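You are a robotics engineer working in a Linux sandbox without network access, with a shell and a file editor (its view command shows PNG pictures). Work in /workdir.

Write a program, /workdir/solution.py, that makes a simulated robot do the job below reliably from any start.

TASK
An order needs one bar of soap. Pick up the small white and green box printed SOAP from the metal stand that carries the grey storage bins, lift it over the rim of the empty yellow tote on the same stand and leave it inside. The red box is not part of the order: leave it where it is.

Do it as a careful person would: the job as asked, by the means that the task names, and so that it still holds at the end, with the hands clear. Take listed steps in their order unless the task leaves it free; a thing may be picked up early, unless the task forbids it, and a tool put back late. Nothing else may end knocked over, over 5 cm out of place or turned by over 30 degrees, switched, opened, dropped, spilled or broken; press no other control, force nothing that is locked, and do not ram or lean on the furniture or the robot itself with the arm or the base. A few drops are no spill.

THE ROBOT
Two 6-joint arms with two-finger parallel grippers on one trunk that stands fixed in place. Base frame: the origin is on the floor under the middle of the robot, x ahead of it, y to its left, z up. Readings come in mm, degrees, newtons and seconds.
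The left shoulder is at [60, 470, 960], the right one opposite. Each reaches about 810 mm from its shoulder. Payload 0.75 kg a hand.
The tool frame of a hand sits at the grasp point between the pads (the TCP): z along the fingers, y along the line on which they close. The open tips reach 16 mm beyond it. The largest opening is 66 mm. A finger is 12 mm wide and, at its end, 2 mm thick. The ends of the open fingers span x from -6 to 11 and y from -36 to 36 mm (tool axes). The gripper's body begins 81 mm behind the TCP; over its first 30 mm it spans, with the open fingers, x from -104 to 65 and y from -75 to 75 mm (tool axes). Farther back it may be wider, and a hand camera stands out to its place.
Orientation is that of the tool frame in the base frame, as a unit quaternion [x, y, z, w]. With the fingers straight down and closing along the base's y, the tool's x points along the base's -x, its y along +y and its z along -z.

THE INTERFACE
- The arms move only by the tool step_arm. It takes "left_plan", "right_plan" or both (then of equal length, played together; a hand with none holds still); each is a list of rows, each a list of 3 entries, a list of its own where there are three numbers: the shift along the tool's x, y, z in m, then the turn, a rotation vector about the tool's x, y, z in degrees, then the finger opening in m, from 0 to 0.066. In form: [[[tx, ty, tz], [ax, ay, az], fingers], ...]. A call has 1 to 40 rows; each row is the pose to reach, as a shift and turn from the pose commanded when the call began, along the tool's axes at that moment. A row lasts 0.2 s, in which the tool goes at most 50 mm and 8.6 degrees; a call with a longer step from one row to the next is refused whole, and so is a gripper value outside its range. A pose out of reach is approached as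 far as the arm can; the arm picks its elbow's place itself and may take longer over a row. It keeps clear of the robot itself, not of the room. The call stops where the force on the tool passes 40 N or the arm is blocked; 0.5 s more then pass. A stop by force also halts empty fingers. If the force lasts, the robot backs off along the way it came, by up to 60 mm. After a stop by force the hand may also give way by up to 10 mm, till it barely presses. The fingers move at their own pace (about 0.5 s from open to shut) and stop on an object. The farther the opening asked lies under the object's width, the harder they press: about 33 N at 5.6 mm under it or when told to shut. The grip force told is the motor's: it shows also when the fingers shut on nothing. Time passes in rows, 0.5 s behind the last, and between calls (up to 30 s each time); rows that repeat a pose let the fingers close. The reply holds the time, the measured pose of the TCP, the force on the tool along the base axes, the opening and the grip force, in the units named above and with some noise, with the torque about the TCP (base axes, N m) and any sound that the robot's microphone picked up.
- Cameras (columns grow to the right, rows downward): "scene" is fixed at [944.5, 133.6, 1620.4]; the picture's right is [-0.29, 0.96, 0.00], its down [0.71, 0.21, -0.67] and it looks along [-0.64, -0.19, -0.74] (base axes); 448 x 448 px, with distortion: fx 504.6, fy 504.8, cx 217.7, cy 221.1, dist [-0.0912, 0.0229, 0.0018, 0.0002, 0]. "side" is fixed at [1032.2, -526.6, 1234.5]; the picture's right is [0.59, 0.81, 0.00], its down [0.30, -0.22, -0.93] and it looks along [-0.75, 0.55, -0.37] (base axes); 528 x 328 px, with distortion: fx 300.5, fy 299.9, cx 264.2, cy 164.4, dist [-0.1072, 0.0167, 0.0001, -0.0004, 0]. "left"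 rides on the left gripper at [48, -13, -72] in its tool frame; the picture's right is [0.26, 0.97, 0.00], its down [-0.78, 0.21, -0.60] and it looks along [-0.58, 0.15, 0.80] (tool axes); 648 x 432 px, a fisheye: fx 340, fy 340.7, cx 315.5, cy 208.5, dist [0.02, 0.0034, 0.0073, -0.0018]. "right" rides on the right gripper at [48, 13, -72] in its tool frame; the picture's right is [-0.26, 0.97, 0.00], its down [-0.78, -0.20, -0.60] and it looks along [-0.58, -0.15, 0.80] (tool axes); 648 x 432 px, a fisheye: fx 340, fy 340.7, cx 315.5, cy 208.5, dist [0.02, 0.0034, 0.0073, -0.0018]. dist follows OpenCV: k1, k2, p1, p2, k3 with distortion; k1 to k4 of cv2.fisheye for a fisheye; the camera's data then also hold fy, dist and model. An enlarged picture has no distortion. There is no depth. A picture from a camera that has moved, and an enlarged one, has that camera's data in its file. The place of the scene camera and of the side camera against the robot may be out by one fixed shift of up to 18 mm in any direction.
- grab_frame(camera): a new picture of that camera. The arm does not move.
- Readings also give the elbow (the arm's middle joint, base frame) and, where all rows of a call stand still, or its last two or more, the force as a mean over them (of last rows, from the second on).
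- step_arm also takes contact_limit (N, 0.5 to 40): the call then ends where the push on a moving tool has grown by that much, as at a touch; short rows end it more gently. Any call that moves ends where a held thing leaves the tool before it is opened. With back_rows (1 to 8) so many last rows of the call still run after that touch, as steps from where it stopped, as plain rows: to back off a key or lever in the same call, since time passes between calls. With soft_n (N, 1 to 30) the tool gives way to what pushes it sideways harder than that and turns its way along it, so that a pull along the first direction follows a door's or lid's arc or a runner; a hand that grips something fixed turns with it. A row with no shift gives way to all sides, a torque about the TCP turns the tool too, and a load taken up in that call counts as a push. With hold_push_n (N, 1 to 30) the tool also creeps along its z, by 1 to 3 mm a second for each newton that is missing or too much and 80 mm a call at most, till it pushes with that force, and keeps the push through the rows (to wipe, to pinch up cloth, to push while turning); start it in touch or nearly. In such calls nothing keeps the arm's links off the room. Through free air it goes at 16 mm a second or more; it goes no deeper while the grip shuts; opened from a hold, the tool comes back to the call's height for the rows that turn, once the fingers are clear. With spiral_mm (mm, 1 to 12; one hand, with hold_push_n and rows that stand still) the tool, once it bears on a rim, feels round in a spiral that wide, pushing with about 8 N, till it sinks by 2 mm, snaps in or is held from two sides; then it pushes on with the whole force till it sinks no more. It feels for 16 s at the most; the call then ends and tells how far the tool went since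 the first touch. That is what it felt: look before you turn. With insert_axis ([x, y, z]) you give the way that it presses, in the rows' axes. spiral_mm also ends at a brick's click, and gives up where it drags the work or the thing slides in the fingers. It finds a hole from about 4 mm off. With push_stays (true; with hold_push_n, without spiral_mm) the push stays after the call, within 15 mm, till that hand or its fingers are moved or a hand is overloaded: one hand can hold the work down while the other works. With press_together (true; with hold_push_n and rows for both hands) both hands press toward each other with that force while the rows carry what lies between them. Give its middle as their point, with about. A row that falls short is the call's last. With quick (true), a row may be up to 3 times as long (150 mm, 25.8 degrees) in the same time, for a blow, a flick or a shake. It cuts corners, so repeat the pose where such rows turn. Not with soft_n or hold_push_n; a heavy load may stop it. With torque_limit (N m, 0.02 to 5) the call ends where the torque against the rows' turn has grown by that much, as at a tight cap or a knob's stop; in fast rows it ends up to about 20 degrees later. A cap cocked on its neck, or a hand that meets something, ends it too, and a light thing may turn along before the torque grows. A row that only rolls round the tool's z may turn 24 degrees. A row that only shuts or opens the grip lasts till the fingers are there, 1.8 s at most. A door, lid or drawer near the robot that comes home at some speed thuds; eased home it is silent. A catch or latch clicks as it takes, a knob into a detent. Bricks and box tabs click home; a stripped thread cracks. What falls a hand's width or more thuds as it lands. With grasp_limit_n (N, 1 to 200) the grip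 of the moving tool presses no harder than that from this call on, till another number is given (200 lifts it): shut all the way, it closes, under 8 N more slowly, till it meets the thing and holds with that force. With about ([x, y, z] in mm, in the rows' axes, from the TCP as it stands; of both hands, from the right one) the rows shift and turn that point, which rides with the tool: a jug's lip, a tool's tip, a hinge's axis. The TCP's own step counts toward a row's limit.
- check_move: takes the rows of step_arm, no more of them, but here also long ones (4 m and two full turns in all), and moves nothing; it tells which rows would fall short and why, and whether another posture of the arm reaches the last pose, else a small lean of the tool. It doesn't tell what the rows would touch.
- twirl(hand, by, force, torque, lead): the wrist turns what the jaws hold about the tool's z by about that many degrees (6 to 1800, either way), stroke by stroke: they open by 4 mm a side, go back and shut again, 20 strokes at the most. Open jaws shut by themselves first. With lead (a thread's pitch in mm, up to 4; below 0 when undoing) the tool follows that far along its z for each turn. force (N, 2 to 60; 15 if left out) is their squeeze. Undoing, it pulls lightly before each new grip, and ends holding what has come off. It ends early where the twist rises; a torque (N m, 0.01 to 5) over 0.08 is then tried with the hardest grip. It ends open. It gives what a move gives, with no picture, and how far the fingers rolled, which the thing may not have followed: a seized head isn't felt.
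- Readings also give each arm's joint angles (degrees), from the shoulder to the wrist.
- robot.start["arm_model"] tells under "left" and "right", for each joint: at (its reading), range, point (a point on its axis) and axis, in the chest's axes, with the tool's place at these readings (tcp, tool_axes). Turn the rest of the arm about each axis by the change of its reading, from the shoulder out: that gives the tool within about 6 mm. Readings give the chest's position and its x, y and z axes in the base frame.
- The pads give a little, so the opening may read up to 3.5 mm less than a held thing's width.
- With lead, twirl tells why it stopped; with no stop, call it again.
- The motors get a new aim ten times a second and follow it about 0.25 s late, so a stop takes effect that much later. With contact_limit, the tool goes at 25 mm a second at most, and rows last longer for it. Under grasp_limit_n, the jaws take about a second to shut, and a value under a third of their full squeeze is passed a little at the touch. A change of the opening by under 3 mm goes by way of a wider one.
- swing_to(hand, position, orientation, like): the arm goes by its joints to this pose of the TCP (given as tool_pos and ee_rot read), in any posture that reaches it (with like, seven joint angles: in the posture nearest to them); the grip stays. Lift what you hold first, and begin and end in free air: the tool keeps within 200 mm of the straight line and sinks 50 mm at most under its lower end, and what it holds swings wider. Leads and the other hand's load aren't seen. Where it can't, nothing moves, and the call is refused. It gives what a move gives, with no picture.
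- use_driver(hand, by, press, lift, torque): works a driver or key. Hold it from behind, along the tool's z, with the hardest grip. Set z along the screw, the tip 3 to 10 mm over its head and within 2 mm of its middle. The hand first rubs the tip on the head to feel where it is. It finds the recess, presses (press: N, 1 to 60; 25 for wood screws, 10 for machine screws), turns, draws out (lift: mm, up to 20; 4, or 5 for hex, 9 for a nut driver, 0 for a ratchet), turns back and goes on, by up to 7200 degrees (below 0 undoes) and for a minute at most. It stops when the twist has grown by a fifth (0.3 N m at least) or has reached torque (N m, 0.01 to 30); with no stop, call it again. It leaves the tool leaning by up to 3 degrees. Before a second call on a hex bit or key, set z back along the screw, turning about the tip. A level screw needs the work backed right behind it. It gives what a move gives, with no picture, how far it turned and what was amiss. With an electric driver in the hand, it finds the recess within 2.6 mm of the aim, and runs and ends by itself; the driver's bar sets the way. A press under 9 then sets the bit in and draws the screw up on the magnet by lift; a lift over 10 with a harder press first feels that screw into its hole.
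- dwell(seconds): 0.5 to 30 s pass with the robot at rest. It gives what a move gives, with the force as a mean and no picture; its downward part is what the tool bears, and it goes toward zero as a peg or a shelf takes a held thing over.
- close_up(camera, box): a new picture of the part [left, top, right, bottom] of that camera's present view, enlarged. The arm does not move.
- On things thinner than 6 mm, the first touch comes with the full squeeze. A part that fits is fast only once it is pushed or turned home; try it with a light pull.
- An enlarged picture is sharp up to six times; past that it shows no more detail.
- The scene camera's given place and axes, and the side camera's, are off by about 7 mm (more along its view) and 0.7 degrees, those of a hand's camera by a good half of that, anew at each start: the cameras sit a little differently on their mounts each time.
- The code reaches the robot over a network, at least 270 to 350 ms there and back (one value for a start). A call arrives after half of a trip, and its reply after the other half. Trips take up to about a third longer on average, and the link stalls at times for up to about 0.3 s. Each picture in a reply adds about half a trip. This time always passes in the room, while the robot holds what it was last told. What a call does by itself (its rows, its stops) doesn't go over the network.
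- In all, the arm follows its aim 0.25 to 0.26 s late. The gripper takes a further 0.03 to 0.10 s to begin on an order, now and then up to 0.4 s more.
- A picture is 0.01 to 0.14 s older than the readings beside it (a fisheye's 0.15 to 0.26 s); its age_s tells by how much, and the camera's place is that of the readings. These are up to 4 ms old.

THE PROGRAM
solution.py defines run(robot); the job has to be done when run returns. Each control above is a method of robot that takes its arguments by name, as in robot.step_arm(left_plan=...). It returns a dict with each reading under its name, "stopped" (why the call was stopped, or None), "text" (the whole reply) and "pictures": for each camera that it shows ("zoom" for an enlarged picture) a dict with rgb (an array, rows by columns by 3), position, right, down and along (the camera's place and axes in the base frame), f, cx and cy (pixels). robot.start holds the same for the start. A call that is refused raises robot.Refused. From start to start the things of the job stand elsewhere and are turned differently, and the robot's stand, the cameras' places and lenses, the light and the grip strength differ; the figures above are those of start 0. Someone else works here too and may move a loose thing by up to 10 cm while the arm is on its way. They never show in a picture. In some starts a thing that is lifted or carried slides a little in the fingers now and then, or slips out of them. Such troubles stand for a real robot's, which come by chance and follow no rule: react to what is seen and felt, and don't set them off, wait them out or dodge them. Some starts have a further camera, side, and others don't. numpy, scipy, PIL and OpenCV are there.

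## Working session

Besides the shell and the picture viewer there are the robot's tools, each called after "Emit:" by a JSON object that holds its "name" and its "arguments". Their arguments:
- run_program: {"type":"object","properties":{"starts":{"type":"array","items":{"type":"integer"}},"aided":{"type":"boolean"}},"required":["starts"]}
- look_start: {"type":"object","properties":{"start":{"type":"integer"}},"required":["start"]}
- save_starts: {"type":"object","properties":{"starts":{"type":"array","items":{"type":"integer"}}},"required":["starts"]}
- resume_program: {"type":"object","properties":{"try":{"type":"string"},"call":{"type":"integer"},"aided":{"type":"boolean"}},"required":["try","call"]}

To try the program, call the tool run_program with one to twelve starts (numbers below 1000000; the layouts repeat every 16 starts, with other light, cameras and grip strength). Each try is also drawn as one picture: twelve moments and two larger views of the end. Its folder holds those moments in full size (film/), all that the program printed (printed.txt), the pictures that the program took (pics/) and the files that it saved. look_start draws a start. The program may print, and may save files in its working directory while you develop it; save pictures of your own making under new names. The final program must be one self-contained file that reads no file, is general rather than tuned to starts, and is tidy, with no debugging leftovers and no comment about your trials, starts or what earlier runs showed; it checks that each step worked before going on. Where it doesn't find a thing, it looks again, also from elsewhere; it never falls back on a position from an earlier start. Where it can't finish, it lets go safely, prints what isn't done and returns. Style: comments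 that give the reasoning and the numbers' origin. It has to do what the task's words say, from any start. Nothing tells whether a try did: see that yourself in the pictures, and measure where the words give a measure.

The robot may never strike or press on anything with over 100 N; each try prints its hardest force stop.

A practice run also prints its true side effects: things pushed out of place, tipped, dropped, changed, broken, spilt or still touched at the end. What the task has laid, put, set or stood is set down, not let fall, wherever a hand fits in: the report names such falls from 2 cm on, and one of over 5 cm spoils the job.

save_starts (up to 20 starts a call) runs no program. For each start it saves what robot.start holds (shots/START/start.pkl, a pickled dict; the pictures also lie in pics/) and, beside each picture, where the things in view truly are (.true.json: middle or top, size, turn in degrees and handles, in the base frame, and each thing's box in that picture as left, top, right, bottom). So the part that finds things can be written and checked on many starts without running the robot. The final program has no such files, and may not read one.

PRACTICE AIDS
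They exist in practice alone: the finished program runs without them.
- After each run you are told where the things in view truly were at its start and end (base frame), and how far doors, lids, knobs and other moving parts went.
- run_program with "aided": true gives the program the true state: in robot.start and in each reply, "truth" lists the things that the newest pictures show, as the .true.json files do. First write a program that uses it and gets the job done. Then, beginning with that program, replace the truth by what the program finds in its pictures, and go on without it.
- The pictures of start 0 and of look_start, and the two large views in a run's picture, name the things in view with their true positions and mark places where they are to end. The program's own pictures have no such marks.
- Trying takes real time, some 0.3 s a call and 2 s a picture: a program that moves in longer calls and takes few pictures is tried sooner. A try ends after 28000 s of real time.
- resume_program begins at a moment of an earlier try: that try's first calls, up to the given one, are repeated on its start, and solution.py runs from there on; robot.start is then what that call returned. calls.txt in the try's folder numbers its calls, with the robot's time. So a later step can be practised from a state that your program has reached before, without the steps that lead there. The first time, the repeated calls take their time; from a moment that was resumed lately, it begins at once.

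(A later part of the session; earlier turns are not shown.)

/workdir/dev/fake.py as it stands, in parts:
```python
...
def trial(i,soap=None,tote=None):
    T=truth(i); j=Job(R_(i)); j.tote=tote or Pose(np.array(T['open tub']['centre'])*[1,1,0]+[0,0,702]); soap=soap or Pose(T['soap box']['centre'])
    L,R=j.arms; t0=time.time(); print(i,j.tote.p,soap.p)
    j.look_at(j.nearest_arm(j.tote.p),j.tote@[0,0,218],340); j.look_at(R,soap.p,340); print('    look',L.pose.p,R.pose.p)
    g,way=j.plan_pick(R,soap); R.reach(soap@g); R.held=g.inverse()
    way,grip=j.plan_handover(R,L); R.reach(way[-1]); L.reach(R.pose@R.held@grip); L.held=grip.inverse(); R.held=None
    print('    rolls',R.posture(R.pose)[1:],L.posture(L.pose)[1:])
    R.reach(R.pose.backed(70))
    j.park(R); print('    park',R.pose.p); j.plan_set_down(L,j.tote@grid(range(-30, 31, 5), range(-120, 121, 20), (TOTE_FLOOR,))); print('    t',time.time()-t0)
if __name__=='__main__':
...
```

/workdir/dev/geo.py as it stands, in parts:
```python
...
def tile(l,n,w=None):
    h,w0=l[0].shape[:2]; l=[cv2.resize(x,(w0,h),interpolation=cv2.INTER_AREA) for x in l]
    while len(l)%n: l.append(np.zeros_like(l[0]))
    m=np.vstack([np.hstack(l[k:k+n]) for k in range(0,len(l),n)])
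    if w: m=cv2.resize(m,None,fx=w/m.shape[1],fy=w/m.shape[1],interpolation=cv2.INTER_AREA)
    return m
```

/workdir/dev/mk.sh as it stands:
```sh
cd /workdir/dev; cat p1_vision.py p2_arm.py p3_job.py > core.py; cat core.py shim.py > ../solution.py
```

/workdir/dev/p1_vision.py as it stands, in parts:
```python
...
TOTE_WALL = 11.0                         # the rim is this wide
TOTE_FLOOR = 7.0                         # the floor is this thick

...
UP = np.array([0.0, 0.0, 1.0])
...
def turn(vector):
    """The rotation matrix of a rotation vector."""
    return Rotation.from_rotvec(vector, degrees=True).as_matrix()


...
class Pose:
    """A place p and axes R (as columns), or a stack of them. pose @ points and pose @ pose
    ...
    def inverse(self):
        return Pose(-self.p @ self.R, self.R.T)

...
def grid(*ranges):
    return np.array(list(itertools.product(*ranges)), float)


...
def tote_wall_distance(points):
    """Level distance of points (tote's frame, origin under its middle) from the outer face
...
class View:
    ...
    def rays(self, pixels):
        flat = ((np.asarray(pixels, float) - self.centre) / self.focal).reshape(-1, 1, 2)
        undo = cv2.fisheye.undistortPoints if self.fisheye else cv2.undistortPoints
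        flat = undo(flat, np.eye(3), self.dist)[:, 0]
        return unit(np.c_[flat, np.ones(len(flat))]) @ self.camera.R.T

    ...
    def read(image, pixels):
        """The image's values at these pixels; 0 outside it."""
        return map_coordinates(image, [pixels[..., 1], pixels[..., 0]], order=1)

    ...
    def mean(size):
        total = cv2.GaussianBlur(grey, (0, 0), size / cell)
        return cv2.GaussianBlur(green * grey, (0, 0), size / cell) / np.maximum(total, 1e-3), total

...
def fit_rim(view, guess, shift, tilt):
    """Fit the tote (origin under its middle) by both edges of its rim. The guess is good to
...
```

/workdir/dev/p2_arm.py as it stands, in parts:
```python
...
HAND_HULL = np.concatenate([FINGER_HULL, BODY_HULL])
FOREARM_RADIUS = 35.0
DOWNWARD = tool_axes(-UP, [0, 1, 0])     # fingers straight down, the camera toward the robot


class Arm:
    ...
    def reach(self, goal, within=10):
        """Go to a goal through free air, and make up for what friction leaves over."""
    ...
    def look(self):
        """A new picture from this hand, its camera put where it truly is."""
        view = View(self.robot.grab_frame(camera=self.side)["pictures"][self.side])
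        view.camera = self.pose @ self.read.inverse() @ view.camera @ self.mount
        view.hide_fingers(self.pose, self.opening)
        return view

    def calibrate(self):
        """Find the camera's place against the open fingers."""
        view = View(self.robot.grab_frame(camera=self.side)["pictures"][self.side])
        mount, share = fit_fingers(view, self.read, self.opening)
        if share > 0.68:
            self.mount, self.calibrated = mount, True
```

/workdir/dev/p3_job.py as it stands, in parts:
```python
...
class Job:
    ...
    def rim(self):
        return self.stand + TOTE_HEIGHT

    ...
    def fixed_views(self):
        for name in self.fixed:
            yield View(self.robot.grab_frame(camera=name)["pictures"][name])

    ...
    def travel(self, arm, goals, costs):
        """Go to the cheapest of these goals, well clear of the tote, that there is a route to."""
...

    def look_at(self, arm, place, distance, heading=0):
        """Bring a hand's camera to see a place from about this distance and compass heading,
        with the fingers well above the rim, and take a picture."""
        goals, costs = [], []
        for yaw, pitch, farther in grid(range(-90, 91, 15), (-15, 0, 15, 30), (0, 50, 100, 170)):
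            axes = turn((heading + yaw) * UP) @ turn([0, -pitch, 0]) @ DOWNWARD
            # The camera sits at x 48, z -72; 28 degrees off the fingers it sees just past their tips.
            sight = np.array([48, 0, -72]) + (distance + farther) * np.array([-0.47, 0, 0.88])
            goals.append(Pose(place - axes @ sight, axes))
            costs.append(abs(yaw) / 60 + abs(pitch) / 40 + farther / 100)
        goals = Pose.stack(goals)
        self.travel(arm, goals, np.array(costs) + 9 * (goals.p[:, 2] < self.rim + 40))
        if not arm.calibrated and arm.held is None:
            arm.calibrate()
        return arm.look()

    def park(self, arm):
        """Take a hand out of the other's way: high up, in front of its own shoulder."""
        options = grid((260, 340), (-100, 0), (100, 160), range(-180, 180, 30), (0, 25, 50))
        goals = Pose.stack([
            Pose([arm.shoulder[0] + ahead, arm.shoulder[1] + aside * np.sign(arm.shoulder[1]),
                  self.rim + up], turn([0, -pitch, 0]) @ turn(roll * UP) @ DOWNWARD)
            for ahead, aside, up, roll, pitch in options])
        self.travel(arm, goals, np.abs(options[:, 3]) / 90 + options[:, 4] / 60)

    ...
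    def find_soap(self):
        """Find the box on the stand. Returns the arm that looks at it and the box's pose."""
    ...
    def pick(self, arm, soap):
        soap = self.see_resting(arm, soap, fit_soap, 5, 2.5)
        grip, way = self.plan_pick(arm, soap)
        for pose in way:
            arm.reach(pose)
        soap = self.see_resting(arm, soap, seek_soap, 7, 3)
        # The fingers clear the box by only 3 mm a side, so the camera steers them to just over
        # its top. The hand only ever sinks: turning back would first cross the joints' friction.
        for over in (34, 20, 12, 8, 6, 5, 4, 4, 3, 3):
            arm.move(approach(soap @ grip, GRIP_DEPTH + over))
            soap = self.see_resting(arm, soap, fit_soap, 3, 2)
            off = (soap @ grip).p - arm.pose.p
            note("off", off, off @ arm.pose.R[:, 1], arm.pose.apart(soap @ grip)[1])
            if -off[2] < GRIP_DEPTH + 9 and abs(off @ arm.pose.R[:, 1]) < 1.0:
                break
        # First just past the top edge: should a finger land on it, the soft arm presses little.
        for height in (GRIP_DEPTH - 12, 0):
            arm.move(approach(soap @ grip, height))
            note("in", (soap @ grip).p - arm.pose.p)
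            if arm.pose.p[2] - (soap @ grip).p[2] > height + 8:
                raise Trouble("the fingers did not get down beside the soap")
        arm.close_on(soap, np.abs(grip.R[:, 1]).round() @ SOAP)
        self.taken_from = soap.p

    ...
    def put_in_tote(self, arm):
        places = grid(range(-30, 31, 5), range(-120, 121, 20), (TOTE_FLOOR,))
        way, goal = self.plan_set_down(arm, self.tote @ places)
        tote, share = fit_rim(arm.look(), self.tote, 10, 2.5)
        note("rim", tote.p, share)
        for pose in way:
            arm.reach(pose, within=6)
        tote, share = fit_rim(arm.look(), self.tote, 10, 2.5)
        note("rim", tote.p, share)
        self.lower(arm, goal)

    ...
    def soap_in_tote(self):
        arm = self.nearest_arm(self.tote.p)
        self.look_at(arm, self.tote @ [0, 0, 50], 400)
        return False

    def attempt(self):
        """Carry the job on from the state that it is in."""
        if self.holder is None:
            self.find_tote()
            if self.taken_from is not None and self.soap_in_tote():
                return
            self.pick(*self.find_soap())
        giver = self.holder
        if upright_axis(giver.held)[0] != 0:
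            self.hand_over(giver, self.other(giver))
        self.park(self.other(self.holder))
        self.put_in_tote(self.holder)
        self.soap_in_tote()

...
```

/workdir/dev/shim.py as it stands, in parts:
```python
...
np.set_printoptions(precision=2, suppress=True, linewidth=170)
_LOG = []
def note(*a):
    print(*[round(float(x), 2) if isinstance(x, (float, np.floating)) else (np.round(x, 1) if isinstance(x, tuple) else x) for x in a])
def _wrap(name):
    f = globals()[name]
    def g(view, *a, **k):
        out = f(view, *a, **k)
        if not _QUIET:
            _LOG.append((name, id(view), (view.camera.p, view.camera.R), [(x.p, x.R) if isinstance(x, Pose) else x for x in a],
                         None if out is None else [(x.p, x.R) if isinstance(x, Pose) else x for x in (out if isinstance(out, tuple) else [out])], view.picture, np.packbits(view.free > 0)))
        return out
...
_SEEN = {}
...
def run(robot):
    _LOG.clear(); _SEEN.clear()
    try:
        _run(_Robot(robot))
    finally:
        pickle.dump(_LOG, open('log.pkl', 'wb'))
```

View /workdir/dev/v.png

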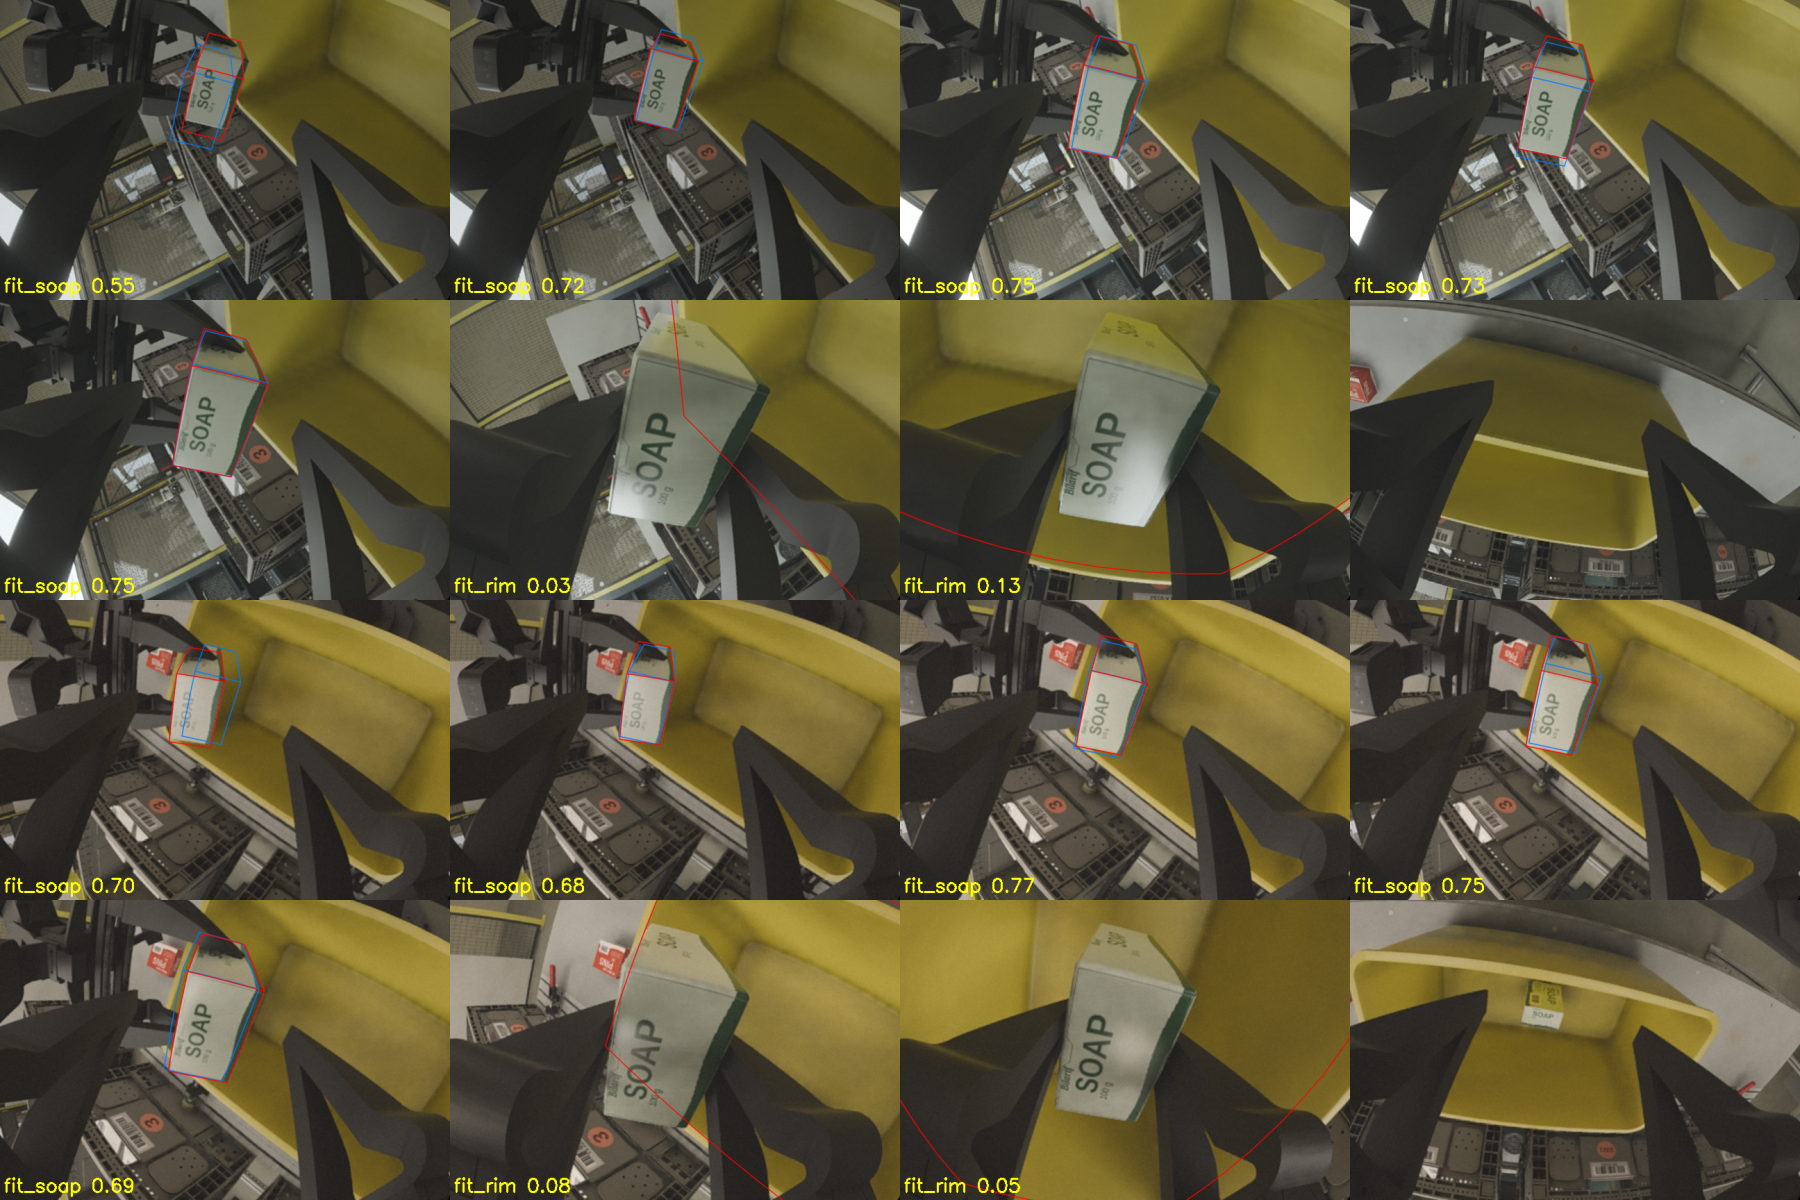

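View /workdir/runs/007_start1/film.png

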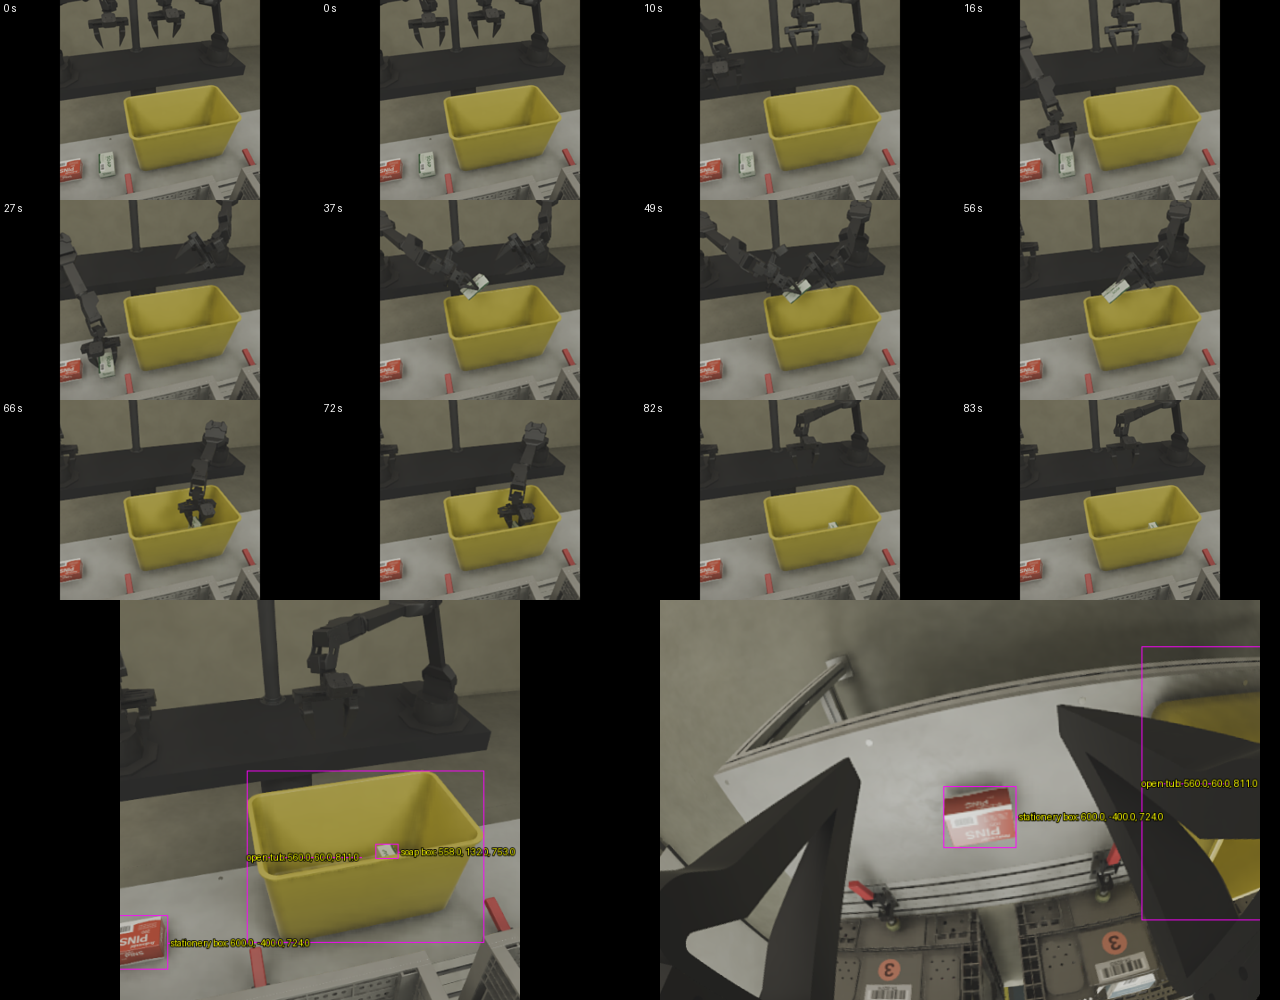

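```bash
cd /workdir/dev; python3 - <<'E'
s=open('p1_vision.py').read()
s=s.replace("TOTE_FLOOR = 7.0 ","TOTE_FLOOR = 4.0 ")
open('p1_vision.py','w').write(s)
s=open('p3_job.py').read()
a=s.index('    def look_at'); b=s.index('    def park')
s=s[:a]+'''    def look_at(self, arm, place, distance, heading=0, marks=None):
        """Bring a hand's camera to see a place from about this distance and compass heading,
        with the fingers well above the rim, and take a picture. As many of the marks as can
        be are to show through the tote's opening."""
        options = grid(range(-90, 91, 15), (-15, 0, 15, 30), (0, 50, 100, 170), (28, 15))
        axes = np.array([turn((heading + yaw) * UP) @ turn([0, -pitch, 0]) @ DOWNWARD
                         for yaw, pitch, _, _ in options])
        # The camera sees just past the fingertips at 28 degrees off the fingers, and nearer
        # to the picture's top at 15.
        off = np.radians(options[:, 3])
        sights = CAMERA + (distance + options[:, 2:3]) * np.c_[-np.sin(off), 0 * off, np.cos(off)]
        goals = Pose(place - Pose(np.zeros(3), axes) @ sights, axes)
        costs = np.abs(options - [0, 0, 0, 28]) @ [1 / 60, 1 / 40, 1 / 100, 1 / 8]
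        costs += 9 * (goals.p[:, 2] < self.rim + 40)
        if marks is not None:
            eyes = (goals @ CAMERA)[:, None]
            costs += 12 * (1 - self.through_opening(eyes, marks - eyes, 10).mean(1))
        self.travel(arm, goals, costs)
        if not arm.calibrated and arm.held is None:
            arm.calibrate()
        return arm.look()

    def through_opening(self, eye, rays, margin):
        """Which rays from an eye pass into the tote, this far inside its rim."""
        run = (self.rim - eye[..., 2:]) / np.minimum(rays[..., 2:], -0.01)
        return tote_wall_distance(self.tote.inverse() @ (eye + run * rays)) < -TOTE_WALL - margin

'''+s[b:]
s=s.replace('''        tote, share = fit_rim(arm.look(), self.tote, 10, 2.5)
        note("rim", tote.p, share)
        for pose in way:
            arm.reach(pose, within=6)
        tote, share = fit_rim(arm.look(), self.tote, 10, 2.5)
        note("rim", tote.p, share)
''','''        keep("before", next(self.fixed_views()))
        for pose in way:
            arm.reach(pose, within=6)
        keep("above", next(self.fixed_views()))
''')
s=s.replace('''        self.look_at(arm, self.tote @ [0, 0, 50], 400)
        return False
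''','''        marks = self.tote @ grid((-65, 0, 65), (-140, 0, 140), (30,))
        view = self.look_at(arm, self.tote @ [0, 0, 30], 400, -60 * np.sign(arm.shoulder[1]), marks)
        keep("floor", view, self.tote)
        return False
''')
s=s.replace("abs(off @ arm.pose.R[:, 1]) < 1.0","abs(off @ arm.pose.R[:, 1]) < 1.5")
s=s.replace('''            self.pick(*self.find_soap())
''','''            self.soap_in_tote()
            self.pick(*self.find_soap())
''')
open('p3_job.py','w').write(s)
s=open('p2_arm.py').read()
s=s.replace('''FOREARM_RADIUS = 35.0
''','''FOREARM_RADIUS = 35.0
CAMERA = np.array([48.0, 0.0, -72.0])    # the hand camera's place (tool axes), roughly
''')
open('p2_arm.py','w').write(s)
s=open('shim.py').read()
s=s.replace('''_LOG = []
''','''_LOG = []
_TXT = []
_print = print
def print(*a):
    _TXT.append(' '.join(str(x) for x in a))
    if isinstance(a[0], str) and a[0][:7] in ('Setback', 'Not don', 'The soa'):
        _print(*a)
def keep(name, view, *a):
    _LOG.append((name, id(view), (view.camera.p, view.camera.R), [(x.p, x.R) if isinstance(x, Pose) else x for x in a], None, view.picture, np.packbits(view.free > 0)))
''')
s=s.replace("_LOG.clear(); _SEEN.clear()","_LOG.clear(); _SEEN.clear(); _TXT.clear()")
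s=s.replace("        pickle.dump(_LOG","        open('notes.txt', 'w').write('\\n'.join(_TXT) + '\\n')\n        pickle.dump(_LOG")
open('shim.py','w').write(s)
E
sh mk.sh; sed -i "s/    j.park(R)/    j.park(R)/; s/; print('    t',time.time()-t0)/; L.held=None; core.keep=lambda *a:0; j.soap_in_tote(); print('    floor',L.pose.p,L.pose.R[:,2],j.through_opening(L.pose@CAMERA,j.tote @ grid((-65, 0, 65), (-140, 0, 140), (30,))-L.pose@CAMERA,10).mean())/" fake.py; OMP_NUM_THREADS=1 python3 fake.py | grep "floor\|look\|^[0-9]"
```

```text
0 [510.  60. 702.] [ 550. -250.  719.]
    look [ 299.2   60.  1061.8] [ 414.9 -250.   991.3]
    floor [ 440.1  181.1 1013.2] [ 0.  0. -1.] 1.0
1 [560.  60. 702.] [ 600. -250.  719.]
    look [ 349.2   60.  1061.8] [ 464.9 -250.   991.3]
    floor [ 490.1  181.1 1013.2] [ 0.  0. -1.] 1.0
2 [560. 110. 702.] [ 600. -200.  719.]
    look [ 349.2  110.  1061.8] [ 464.9 -200.   991.3]
    floor [ 490.1  231.1 1013.2] [ 0.  0. -1.] 1.0
6 [460.  60. 702.] [ 500. -250.  719.]
    look [ 298.8  103.2 1111.5] [ 451.2 -250.   968.3]
    floor [ 390.1  181.1 1013.2] [ 0.  0. -1.] 1.0
7 [410. 110. 702.] [ 450. -200.  719.]
    look [ 243.1  110.  1111.5] [ 401.2 -200.   968.3]
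    floor [ 340.1  231.1 1013.2] [ 0.  0. -1.] 1.0
9 [460.  10. 702.] [ 500. -300.  719.]
    look [ 315.5   93.4 1111.5] [ 451.2 -300.   968.3]
    floor [ 390.1  131.1 1013.2] [ 0.  0. -1.] 1.0
10 [510.  10. 702.] [ 550. -300.  719.]
    look [ 306.4   64.6 1061.8] [ 414.9 -300.   991.3]
    floor [ 440.1  131.1 1013.2] [ 0.  0. -1.] 1.0
```

Emit:
{"name": "run_program", "arguments": {"starts": [0,2,3,4,5,6,9,10], "aided": true}}

```text
start 0: the program ran to its end; ended at 86 s after 68 calls; force stops 0; side effects: none; picture: runs/008_start0/film.png
truly, at the start (base frame, mm): soap box middle [550.0, -250.0, 719.0], turned 0.0 degrees; open tub middle [510.0, 60.0, 811.0], turned 0.0 degrees
truly, at the end (base frame, mm): soap box middle [522.0, 150.0, 753.0], turned 154.0 degrees; open tub middle [510.0, 60.0, 811.0], turned 0.0 degrees; stationery box middle [550.0, -400.0, 724.0], turned -90.0 degrees; second clamp lever middle [690.0, 304.0, 743.0], turned to -0.0 degrees (shut 0.0, open 100.0)
truly, parts that move: second clamp lever turns from 0 (shut) to 100 (open) degrees: -0 at the start, -0 to -0 on the way, -0 at the end; third clamp lever turns from 0 (shut) to 100 (open) degrees: -0 at the start, -0 to -0 on the way, -0 at the end; third clamp plunger slides from -1 (shut) to 24 (open) mm: 0.4 at the start, 0.4 to 0.4 on the way, 0.4 at the end; third clamp tip slides from 0 (shut) to 5 (open) mm: 2 at the start, 2 to 2 on the way, 2 at the end; fourth clamp lever turns from 0 (shut) to 100 (open) degrees: -0 at the start, -0 to -0 on the way, -0 at the end
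The soap is in the tote.

start 2: the program ran to its end; ended at 100 s after 69 calls; force stops 0; side effects: none; picture: runs/008_start2/film.png
truly, at the start (base frame, mm): soap box middle [600.0, -200.0, 719.0], turned 0.0 degrees; open tub middle [560.0, 110.0, 811.0], turned 0.0 degrees
truly, at the end (base frame, mm): soap box middle [560.0, 200.0, 753.0], turned 88.0 degrees; open tub middle [560.0, 110.0, 811.0], turned 0.0 degrees; second clamp lever middle [740.0, 353.0, 743.0], turned to -0.0 degrees (shut 0.0, open 100.0); stationery box middle [600.0, -350.0, 724.0], turned -90.0 degrees
truly, parts that move: second clamp lever turns from 0 (shut) to 100 (open) degrees: -0 at the start, -0 to -0 on the way, -0 at the end; first clamp lever turns from 0 (shut) to 100 (open) degrees: -0 at the start, -0 to -0 on the way, -0 at the end; first clamp plunger slides from -1 (shut) to 24 (open) mm: 0.4 at the start, 0.4 to 0.4 on the way, 0.4 at the end; first clamp tip slides from 0 (shut) to 5 (open) mm: 2 at the start, 2 to 2 on the way, 2 at the end; third clamp lever turns from 0 (shut) to 100 (open) degrees: -0 at the start, -0 to -0 on the way, -0 at the end; third clamp plunger slides from -1 (shut) to 24 (open) mm: 0.4 at the start, 0.4 to 0.4 on the way, 0.4 at the end; third clamp tip slides from 0 (shut) to 5 (open) mm: 2 at the start, 2 to 2 on the way, 2 at the end; fourth clamp lever turns from 0 (shut) to 100 (open) degrees: -0 at the start, -0 to -0 on the way, -0 at the end
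The soap is in the tote.

start 3: the program ran to its end; ended at 91 s after 73 calls; force stops 0; side effects: none; picture: runs/008_start3/film.png
truly, at the start (base frame, mm): soap box middle [600.0, -250.0, 719.0], turned 0.0 degrees; open tub middle [560.0, 60.0, 811.0], turned 0.0 degrees
truly, at the end (base frame, mm): soap box middle [554.0, 165.0, 753.0], turned 102.0 degrees; open tub middle [560.0, 60.0, 811.0], turned 0.0 degrees; second clamp lever middle [740.0, 304.0, 743.0], turned to -0.0 degrees (shut 0.0, open 100.0); stationery box middle [600.0, -400.0, 724.0], turned -90.0 degrees
truly, parts that move: second clamp lever turns from 0 (shut) to 100 (open) degrees: -0 at the start, -0 to -0 on the way, -0 at the end; third clamp lever turns from 0 (shut) to 100 (open) degrees: -0 at the start, -0 to -0 on the way, -0 at the end; third clamp plunger slides from -1 (shut) to 24 (open) mm: 0.4 at the start, 0.4 to 0.4 on the way, 0.4 at the end; third clamp tip slides from 0 (shut) to 5 (open) mm: 2 at the start, 2 to 2 on the way, 2 at the end; fourth clamp lever turns from 0 (shut) to 100 (open) degrees: -0 at the start, -0 to -0 on the way, -0 at the end; second clamp plunger slides from -1 (shut) to 24 (open) mm: 0.4 at the start, 0.4 to 0.4 on the way, 0.4 at the end; second clamp tip slides from 0 (shut) to 5 (open) mm: 2 at the start, 2 to 2 on the way, 2 at the end
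The soap is in the tote.

start 4: the program ran to its end; ended at 95 s after 70 calls; force stops 0; side effects: none; picture: runs/008_start4/film.png
truly, at the start (base frame, mm): soap box middle [550.0, -250.0, 719.0], turned 0.0 degrees; open tub middle [510.0, 60.0, 811.0], turned 0.0 degrees
truly, at the end (base frame, mm): soap box middle [514.0, 143.0, 753.0], turned 80.0 degrees; open tub middle [510.0, 60.0, 811.0], turned 0.0 degrees; stationery box middle [550.0, -400.0, 724.0], turned -90.0 degrees; second clamp lever middle [690.0, 304.0, 743.0], turned to -0.0 degrees (shut 0.0, open 100.0)
truly, parts that move: second clamp lever turns from 0 (shut) to 100 (open) degrees: -0 at the start, -0 to -0 on the way, -0 at the end; third clamp lever turns from 0 (shut) to 100 (open) degrees: -0 at the start, -0 to -0 on the way, -0 at the end; third clamp plunger slides from -1 (shut) to 24 (open) mm: 0.4 at the start, 0.4 to 0.4 on the way, 0.4 at the end; third clamp tip slides from 0 (shut) to 5 (open) mm: 2 at the start, 2 to 2 on the way, 2 at the end; fourth clamp lever turns from 0 (shut) to 100 (open) degrees: -0 at the start, -0 to -0 on the way, -0 at the end; second clamp plunger slides from -1 (shut) to 24 (open) mm: 0.4 at the start, 0.4 to 0.4 on the way, 0.4 at the end; second clamp tip slides from 0 (shut) to 5 (open) mm: 2 at the start, 2 to 2 on the way, 2 at the end
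The soap is in the tote.

start 5: the program ran to its end; ended at 87 s after 67 calls; force stops 0; side effects: none; picture: runs/008_start5/film.png
truly, at the start (base frame, mm): soap box middle [600.0, -200.0, 719.0], turned 0.0 degrees; open tub middle [560.0, 110.0, 811.0], turned 0.0 degrees
truly, at the end (base frame, mm): soap box middle [563.0, 191.0, 753.0], turned 84.0 degrees; open tub middle [560.0, 110.0, 811.0], turned 0.0 degrees; second clamp lever middle [740.0, 354.0, 743.0], turned to -0.0 degrees (shut 0.0, open 100.0); stationery box middle [600.0, -350.0, 724.0], turned -90.0 degrees
truly, parts that move: second clamp lever turns from 0 (shut) to 100 (open) degrees: -0 at the start, -0 to -0 on the way, -0 at the end; third clamp lever turns from 0 (shut) to 100 (open) degrees: -0 at the start, -0 to -0 on the way, -0 at the end; third clamp plunger slides from -1 (shut) to 24 (open) mm: 0.4 at the start, 0.4 to 0.4 on the way, 0.4 at the end; third clamp tip slides from 0 (shut) to 5 (open) mm: 2 at the start, 2 to 2 on the way, 2 at the end; fourth clamp lever turns from 0 (shut) to 100 (open) degrees: -0 at the start, -0 to -0 on the way, -0 at the end; second clamp plunger slides from -1 (shut) to 24 (open) mm: 0.4 at the start, 0.4 to 0.4 on the way, 0.4 at the end
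The soap is in the tote.

start 6: the program ran to its end; ended at 88 s after 68 calls; force stops 0; side effects: none; picture: runs/008_start6/film.png
truly, at the start (base frame, mm): soap box middle [500.0, -250.0, 719.0], turned 0.0 degrees; open tub middle [460.0, 60.0, 811.0], turned 0.0 degrees; stationery box middle [500.0, -400.0, 724.0], turned -90.0 degrees
truly, at the end (base frame, mm): soap box middle [457.0, 127.0, 753.0], turned 100.0 degrees; open tub middle [460.0, 60.0, 811.0], turned 0.0 degrees; stationery box middle [500.0, -400.0, 724.0], turned -90.0 degrees; second clamp lever middle [640.0, 304.0, 743.0], turned to -0.0 degrees (shut 0.0, open 100.0)
truly, parts that move: second clamp lever turns from 0 (shut) to 100 (open) degrees: -0 at the start, -0 to -0 on the way, -0 at the end; third clamp lever turns from 0 (shut) to 100 (open) degrees: -0 at the start, -0 to -0 on the way, -0 at the end; third clamp plunger slides from -1 (shut) to 24 (open) mm: 0.4 at the start, 0.4 to 0.4 on the way, 0.4 at the end; third clamp tip slides from 0 (shut) to 5 (open) mm: 2 at the start, 2 to 2 on the way, 2 at the end; fourth clamp lever turns from 0 (shut) to 100 (open) degrees: -0 at the start, -0 to -0 on the way, -0 at the end; second clamp plunger slides from -1 (shut) to 24 (open) mm: 0.4 at the start, 0.4 to 0.4 on the way, 0.4 at the end
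The soap is in the tote.

start 9: the program ran to its end; ended at 80 s after 61 calls; force stops 0; side effects: none; picture: runs/008_start9/film.png
truly, at the start (base frame, mm): soap box middle [500.0, -300.0, 719.0], turned 0.0 degrees; open tub middle [460.0, 10.0, 811.0], turned 0.0 degrees; stationery box middle [500.0, -450.0, 724.0], turned -90.0 degrees
truly, at the end (base frame, mm): soap box middle [465.0, 87.0, 753.0], turned -101.0 degrees; open tub middle [460.0, 10.0, 811.0], turned 0.0 degrees; stationery box middle [500.0, -450.0, 724.0], turned -90.0 degrees; second clamp lever middle [640.0, 253.0, 743.0], turned to -0.0 degrees (shut 0.0, open 100.0); third clamp lever middle [640.0, -223.0, 743.0], turned to -0.0 degrees (shut 0.0, open 100.0)
truly, parts that move: second clamp lever turns from 0 (shut) to 100 (open) degrees: -0 at the start, -0 to -0 on the way, -0 at the end; third clamp lever turns from 0 (shut) to 100 (open) degrees: -0 at the start, -0 to -0 on the way, -0 at the end; third clamp plunger slides from -1 (shut) to 24 (open) mm: 0.4 at the start, 0.4 to 0.4 on the way, 0.4 at the end; third clamp tip slides from 0 (shut) to 5 (open) mm: 2 at the start, 2 to 2 on the way, 2 at the end; fourth clamp lever turns from 0 (shut) to 100 (open) degrees: -0 at the start, -0 to -0 on the way, -0 at the end
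The soap is in the tote.

start 10: the program ran to its end; ended at 94 s after 71 calls; force stops 0; side effects: none; picture: runs/008_start10/film.png
truly, at the start (base frame, mm): soap box middle [550.0, -300.0, 719.0], turned 0.0 degrees; open tub middle [510.0, 10.0, 811.0], turned 0.0 degrees
truly, at the end (base frame, mm): soap box middle [515.0, 114.0, 753.0], turned 80.0 degrees; open tub middle [510.0, 10.0, 811.0], turned 0.0 degrees; stationery box middle [550.0, -450.0, 724.0], turned -90.0 degrees; second clamp lever middle [690.0, 253.0, 743.0], turned to -0.0 degrees (shut 0.0, open 100.0)
truly, parts that move: second clamp lever turns from 0 (shut) to 100 (open) degrees: -0 at the start, -0 to -0 on the way, -0 at the end; third clamp lever turns from 0 (shut) to 100 (open) degrees: -0 at the start, -0 to -0 on the way, -0 at the end; third clamp plunger slides from -1 (shut) to 24 (open) mm: 0.4 at the start, 0.4 to 0.4 on the way, 0.4 at the end; third clamp tip slides from 0 (shut) to 5 (open) mm: 2 at the start, 2 to 2 on the way, 2 at the end; fourth clamp lever turns from 0 (shut) to 100 (open) degrees: -0 at the start, -0 to -0 on the way, -0 at the end; second clamp plunger slides from -1 (shut) to 24 (open) mm: 0.4 at the start, 0.4 to 0.4 on the way, 0.4 at the end; second clamp tip slides from 0 (shut) to 5 (open) mm: 2 at the start, 2 to 2 on the way, 2 at the end
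The soap is in the tote.
```

```bash
cd /workdir/dev; for d in ../runs/008_*; do echo $d; grep -h "^rim\|^spot\|^pick\|^in \|^taken\|^set down" $d/notes.txt | cut -c1-110; echo "  rest:" $(grep "^resting" $d/notes.txt | awk '{print $NF}') " off:" $(grep "^off" $d/notes.txt | awk '{print $(NF-1)}') " offered:" $(grep "^offered" $d/notes.txt | sed 's/.*\] \(0\.[0-9]*\) \[.*/\1/') " sink:" $(grep "^sink" $d/notes.txt | awk '{print $2}' | tail -4); done; python3 - <<'E'
import pickle,glob
from geo import *
l=[]
for r in sorted(glob.glob('../runs/008_*')):
    log=pickle.load(open(f'{r}/log.pkl','rb'))
    l+=[e[5]['rgb'][:,:,::-1] for e in log if e[0]=='floor']
cv2.imwrite('v.png',tile(l,4,1700))
E
```

```text
../runs/008_start0
rim left [511.02  78.78 697.18] 0.75
spot [ 525.   -265.    722.18] 0.02 [ 540.4  -263.42  713.44] [-1.11  1.4   1.31] 0.71 2.89
pick [  0. 160.   0.] 47.32 0.56 1
in [ 13.03   1.28 -13.42]
in [-1.37 -0.82 -0.42]
taken [ 0.06 -1.14 -0.51]
set down [509.31 157.53 782.94] [  0.31  -0.53 -87.06] 26.22 0.2 1 [509.31 157.53 895.07]
  rest: 0.72 0.75 0.74 0.71 0.72 0.71  off: 1.96 -0.78 0.59 -0.66 -15.68 -5.24 3.41  offered: 0.76 0.74 0.73  sink: 9.96 3.16 3.16 3.06
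../runs/008_start10
rim left [516.18  22.01 699.99] 0.76
spot [ 540.   -290.    724.99] 0.02 [ 546.84 -287.54  719.23] [  0.27  -1.02 178.31] 0.72 2.86
pick [177.27   0.   -31.26] 32.04 0.64 1
in [ 15.51  -0.02 -12.48]
in [-0.69 -0.62 -0.18]
taken [ 0.5  -0.27 -1.58]
set down [510.65 121.23 784.68] [  0.41  -0.18 -88.21] 22.64 0.59 2 [510.65 121.23 897.74]
  rest: 0.7 0.74 0.75 0.74 0.72 0.71 0.72 0.71  off: 2.08 1.05 -1.28 -1.69 1.51 -0.61 -11. 3.23 42.  offered: 0.72 0.71 0.75  sink: 9.52 6.02 5.12 4.62
../runs/008_start2
rim left [560.7  112.12 700.44] 0.79
spot [ 575.   -195.    725.44] 0.02 [ 588.73 -194.25  716.25] [ 1.31  1.8  -1.72] 0.77 2.5
pick [  0. 160.  -0.] 28.28 0.36 1
in [ 12.06  -0.76 -15.57]
in [-0.54  0.14  0.13]
taken [0.16 1.74 3.71]
set down [557.22 190.48 789.95] [ -0.47  -0.38 -88.66] 26.62 0.61 1 [557.22 190.48 898.14]
  rest: 0.76 0.75 0.73 0.74 0.71 0.72  off: 4.76 1.43 -0.96 -0.52 14. -3.51 -3.24  offered: 0.77 0.78 0.76  sink: 12.85 5.85 5.35 5.15
../runs/008_start3
rim left [561.24  70.1  699.86] 0.76
spot [ 595.   -255.    724.86] 0.02 [ 607.63 -245.1   721.33] [ -2.71   0.1  179.96] 0.71 2.78
pick [-177.27   -0.     31.26] 28.12 0.28 1
in [ 13.14   1.25 -13.51]
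in [ 0.74 -0.25  1.29]
taken [ 1.9   0.92 -0.68]
set down [551.05 167.3  785.19] [ -0.02  -0.24 -87.29] 21.83 0.72 2 [551.05 167.3  897.22]
  rest: 0.71 0.69 0.72 0.7 0.69 0.69 0.69 0.69 0.68  off: -0.88 -0.85 -1.71 2.25 1.98 -3.7 -0.41 -3.72 2.42 -0.66  offered: 0.75 0.7 0.74  sink: 3.51 0.01 -0.69 -0.89
../runs/008_start4
rim left [505.56  60.42 704.19] 0.78
spot [ 520.   -255.    729.19] 0.02 [ 539.14 -247.1   708.79] [  -0.13   -0.75 -179.12] 0.76 2.97
pick [-177.27   -0.     31.26] 22.34 0.59 1
in [ 13.88  -0.4  -14.35]
in [-0.22  0.6   0.95]
taken [1.19 0.09 0.04]
set down [505.19 138.3  790.07] [ -0.2   -0.33 -89.13] 26.99 0.35 1 [505.19 138.3  901.67]
  rest: 0.75 0.76 0.76 0.76 0.75 0.73  off: 1.82 0.19 0.03 -0.29 -18.37 1.23 -0.16  offered: 0.79 0.74 0.79  sink: 6.03 0.23 -0.97 -1.17
../runs/008_start5
rim left [561.15 112.62 702.3 ] 0.79
spot [ 590.  -205.   727.3] 0.02 [ 605.32 -204.35  721.13] [ -2.16   0.49 178.53] 0.75 3.09
pick [177.27   0.   -31.26] 29.0 0.4 1
in [ 12.64  -0.59 -13.51]
in [-1.56  0.01  0.49]
taken [ 0.45 -1.16 -0.63]
set down [561.33 191.44 787.83] [  0.18  -0.11 -89.4 ] 26.96 0.67 2 [561.33 191.44 899.63]
  rest: 0.75 0.76 0.74 0.73 0.74 0.75  off: 3.52 -1.0 -1.85 -0.65 -10.28 0.19 0.64  offered: 0.74 0.76 0.79  sink: 3.27 -0.13 -1.93 -2.83
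../runs/008_start6
rim left [454.92  64.22 693.6 ] 0.73
spot [ 495.  -260.   718.6] 0.03 [ 499.13 -248.48  715.96] [ 0.09 -0.51  3.06] 0.78 3.27
pick [  0. 160.  -0.] 35.01 0.77 1
in [ 16.35   1.28 -14.56]
in [-0.45 -0.52  0.44]
taken [-1.32 -0.86 -0.63]
set down [452.49 124.56 778.27] [  0.22  -0.52 -87.8 ] 26.67 0.0 1 [452.49 124.56 891.45]
  rest: 0.76 0.72 0.7 0.72 0.7 0.71 0.7 0.72  off: -0.1 -2.09 -1.79 -2.67 1.93 1.22 7.97 -4.23 41.2  offered: 0.67 0.76 0.72  sink: 20.43 14.93 11.33 11.43
../runs/008_start9
rim left [460.24  12.1  694.97] 0.8
spot [ 490.   -295.    719.97] 0.02 [ 491.92 -291.74  715.7 ] [1.11 0.8  1.9 ] 0.75 2.77
pick [  -0. -160.    0.] 29.03 0.43 1
in [  1.39   0.12 -13.17]
in [-2.01 -0.58 -1.67]
taken [-0.61  1.59 -1.27]
set down [460.12  91.   779.38] [  0.44  -0.41 -89.87] 26.71 0.27 1 [460.12  91.   892.73]
  rest: 0.75 0.81 0.8 0.81 0.81 0.82  off: -1.71 0.74 1.16 1.19 6.08 1.65 44.1  offered: 0.75 0.75 0.74  sink: 28.42 23.92 23.62 23.52
```

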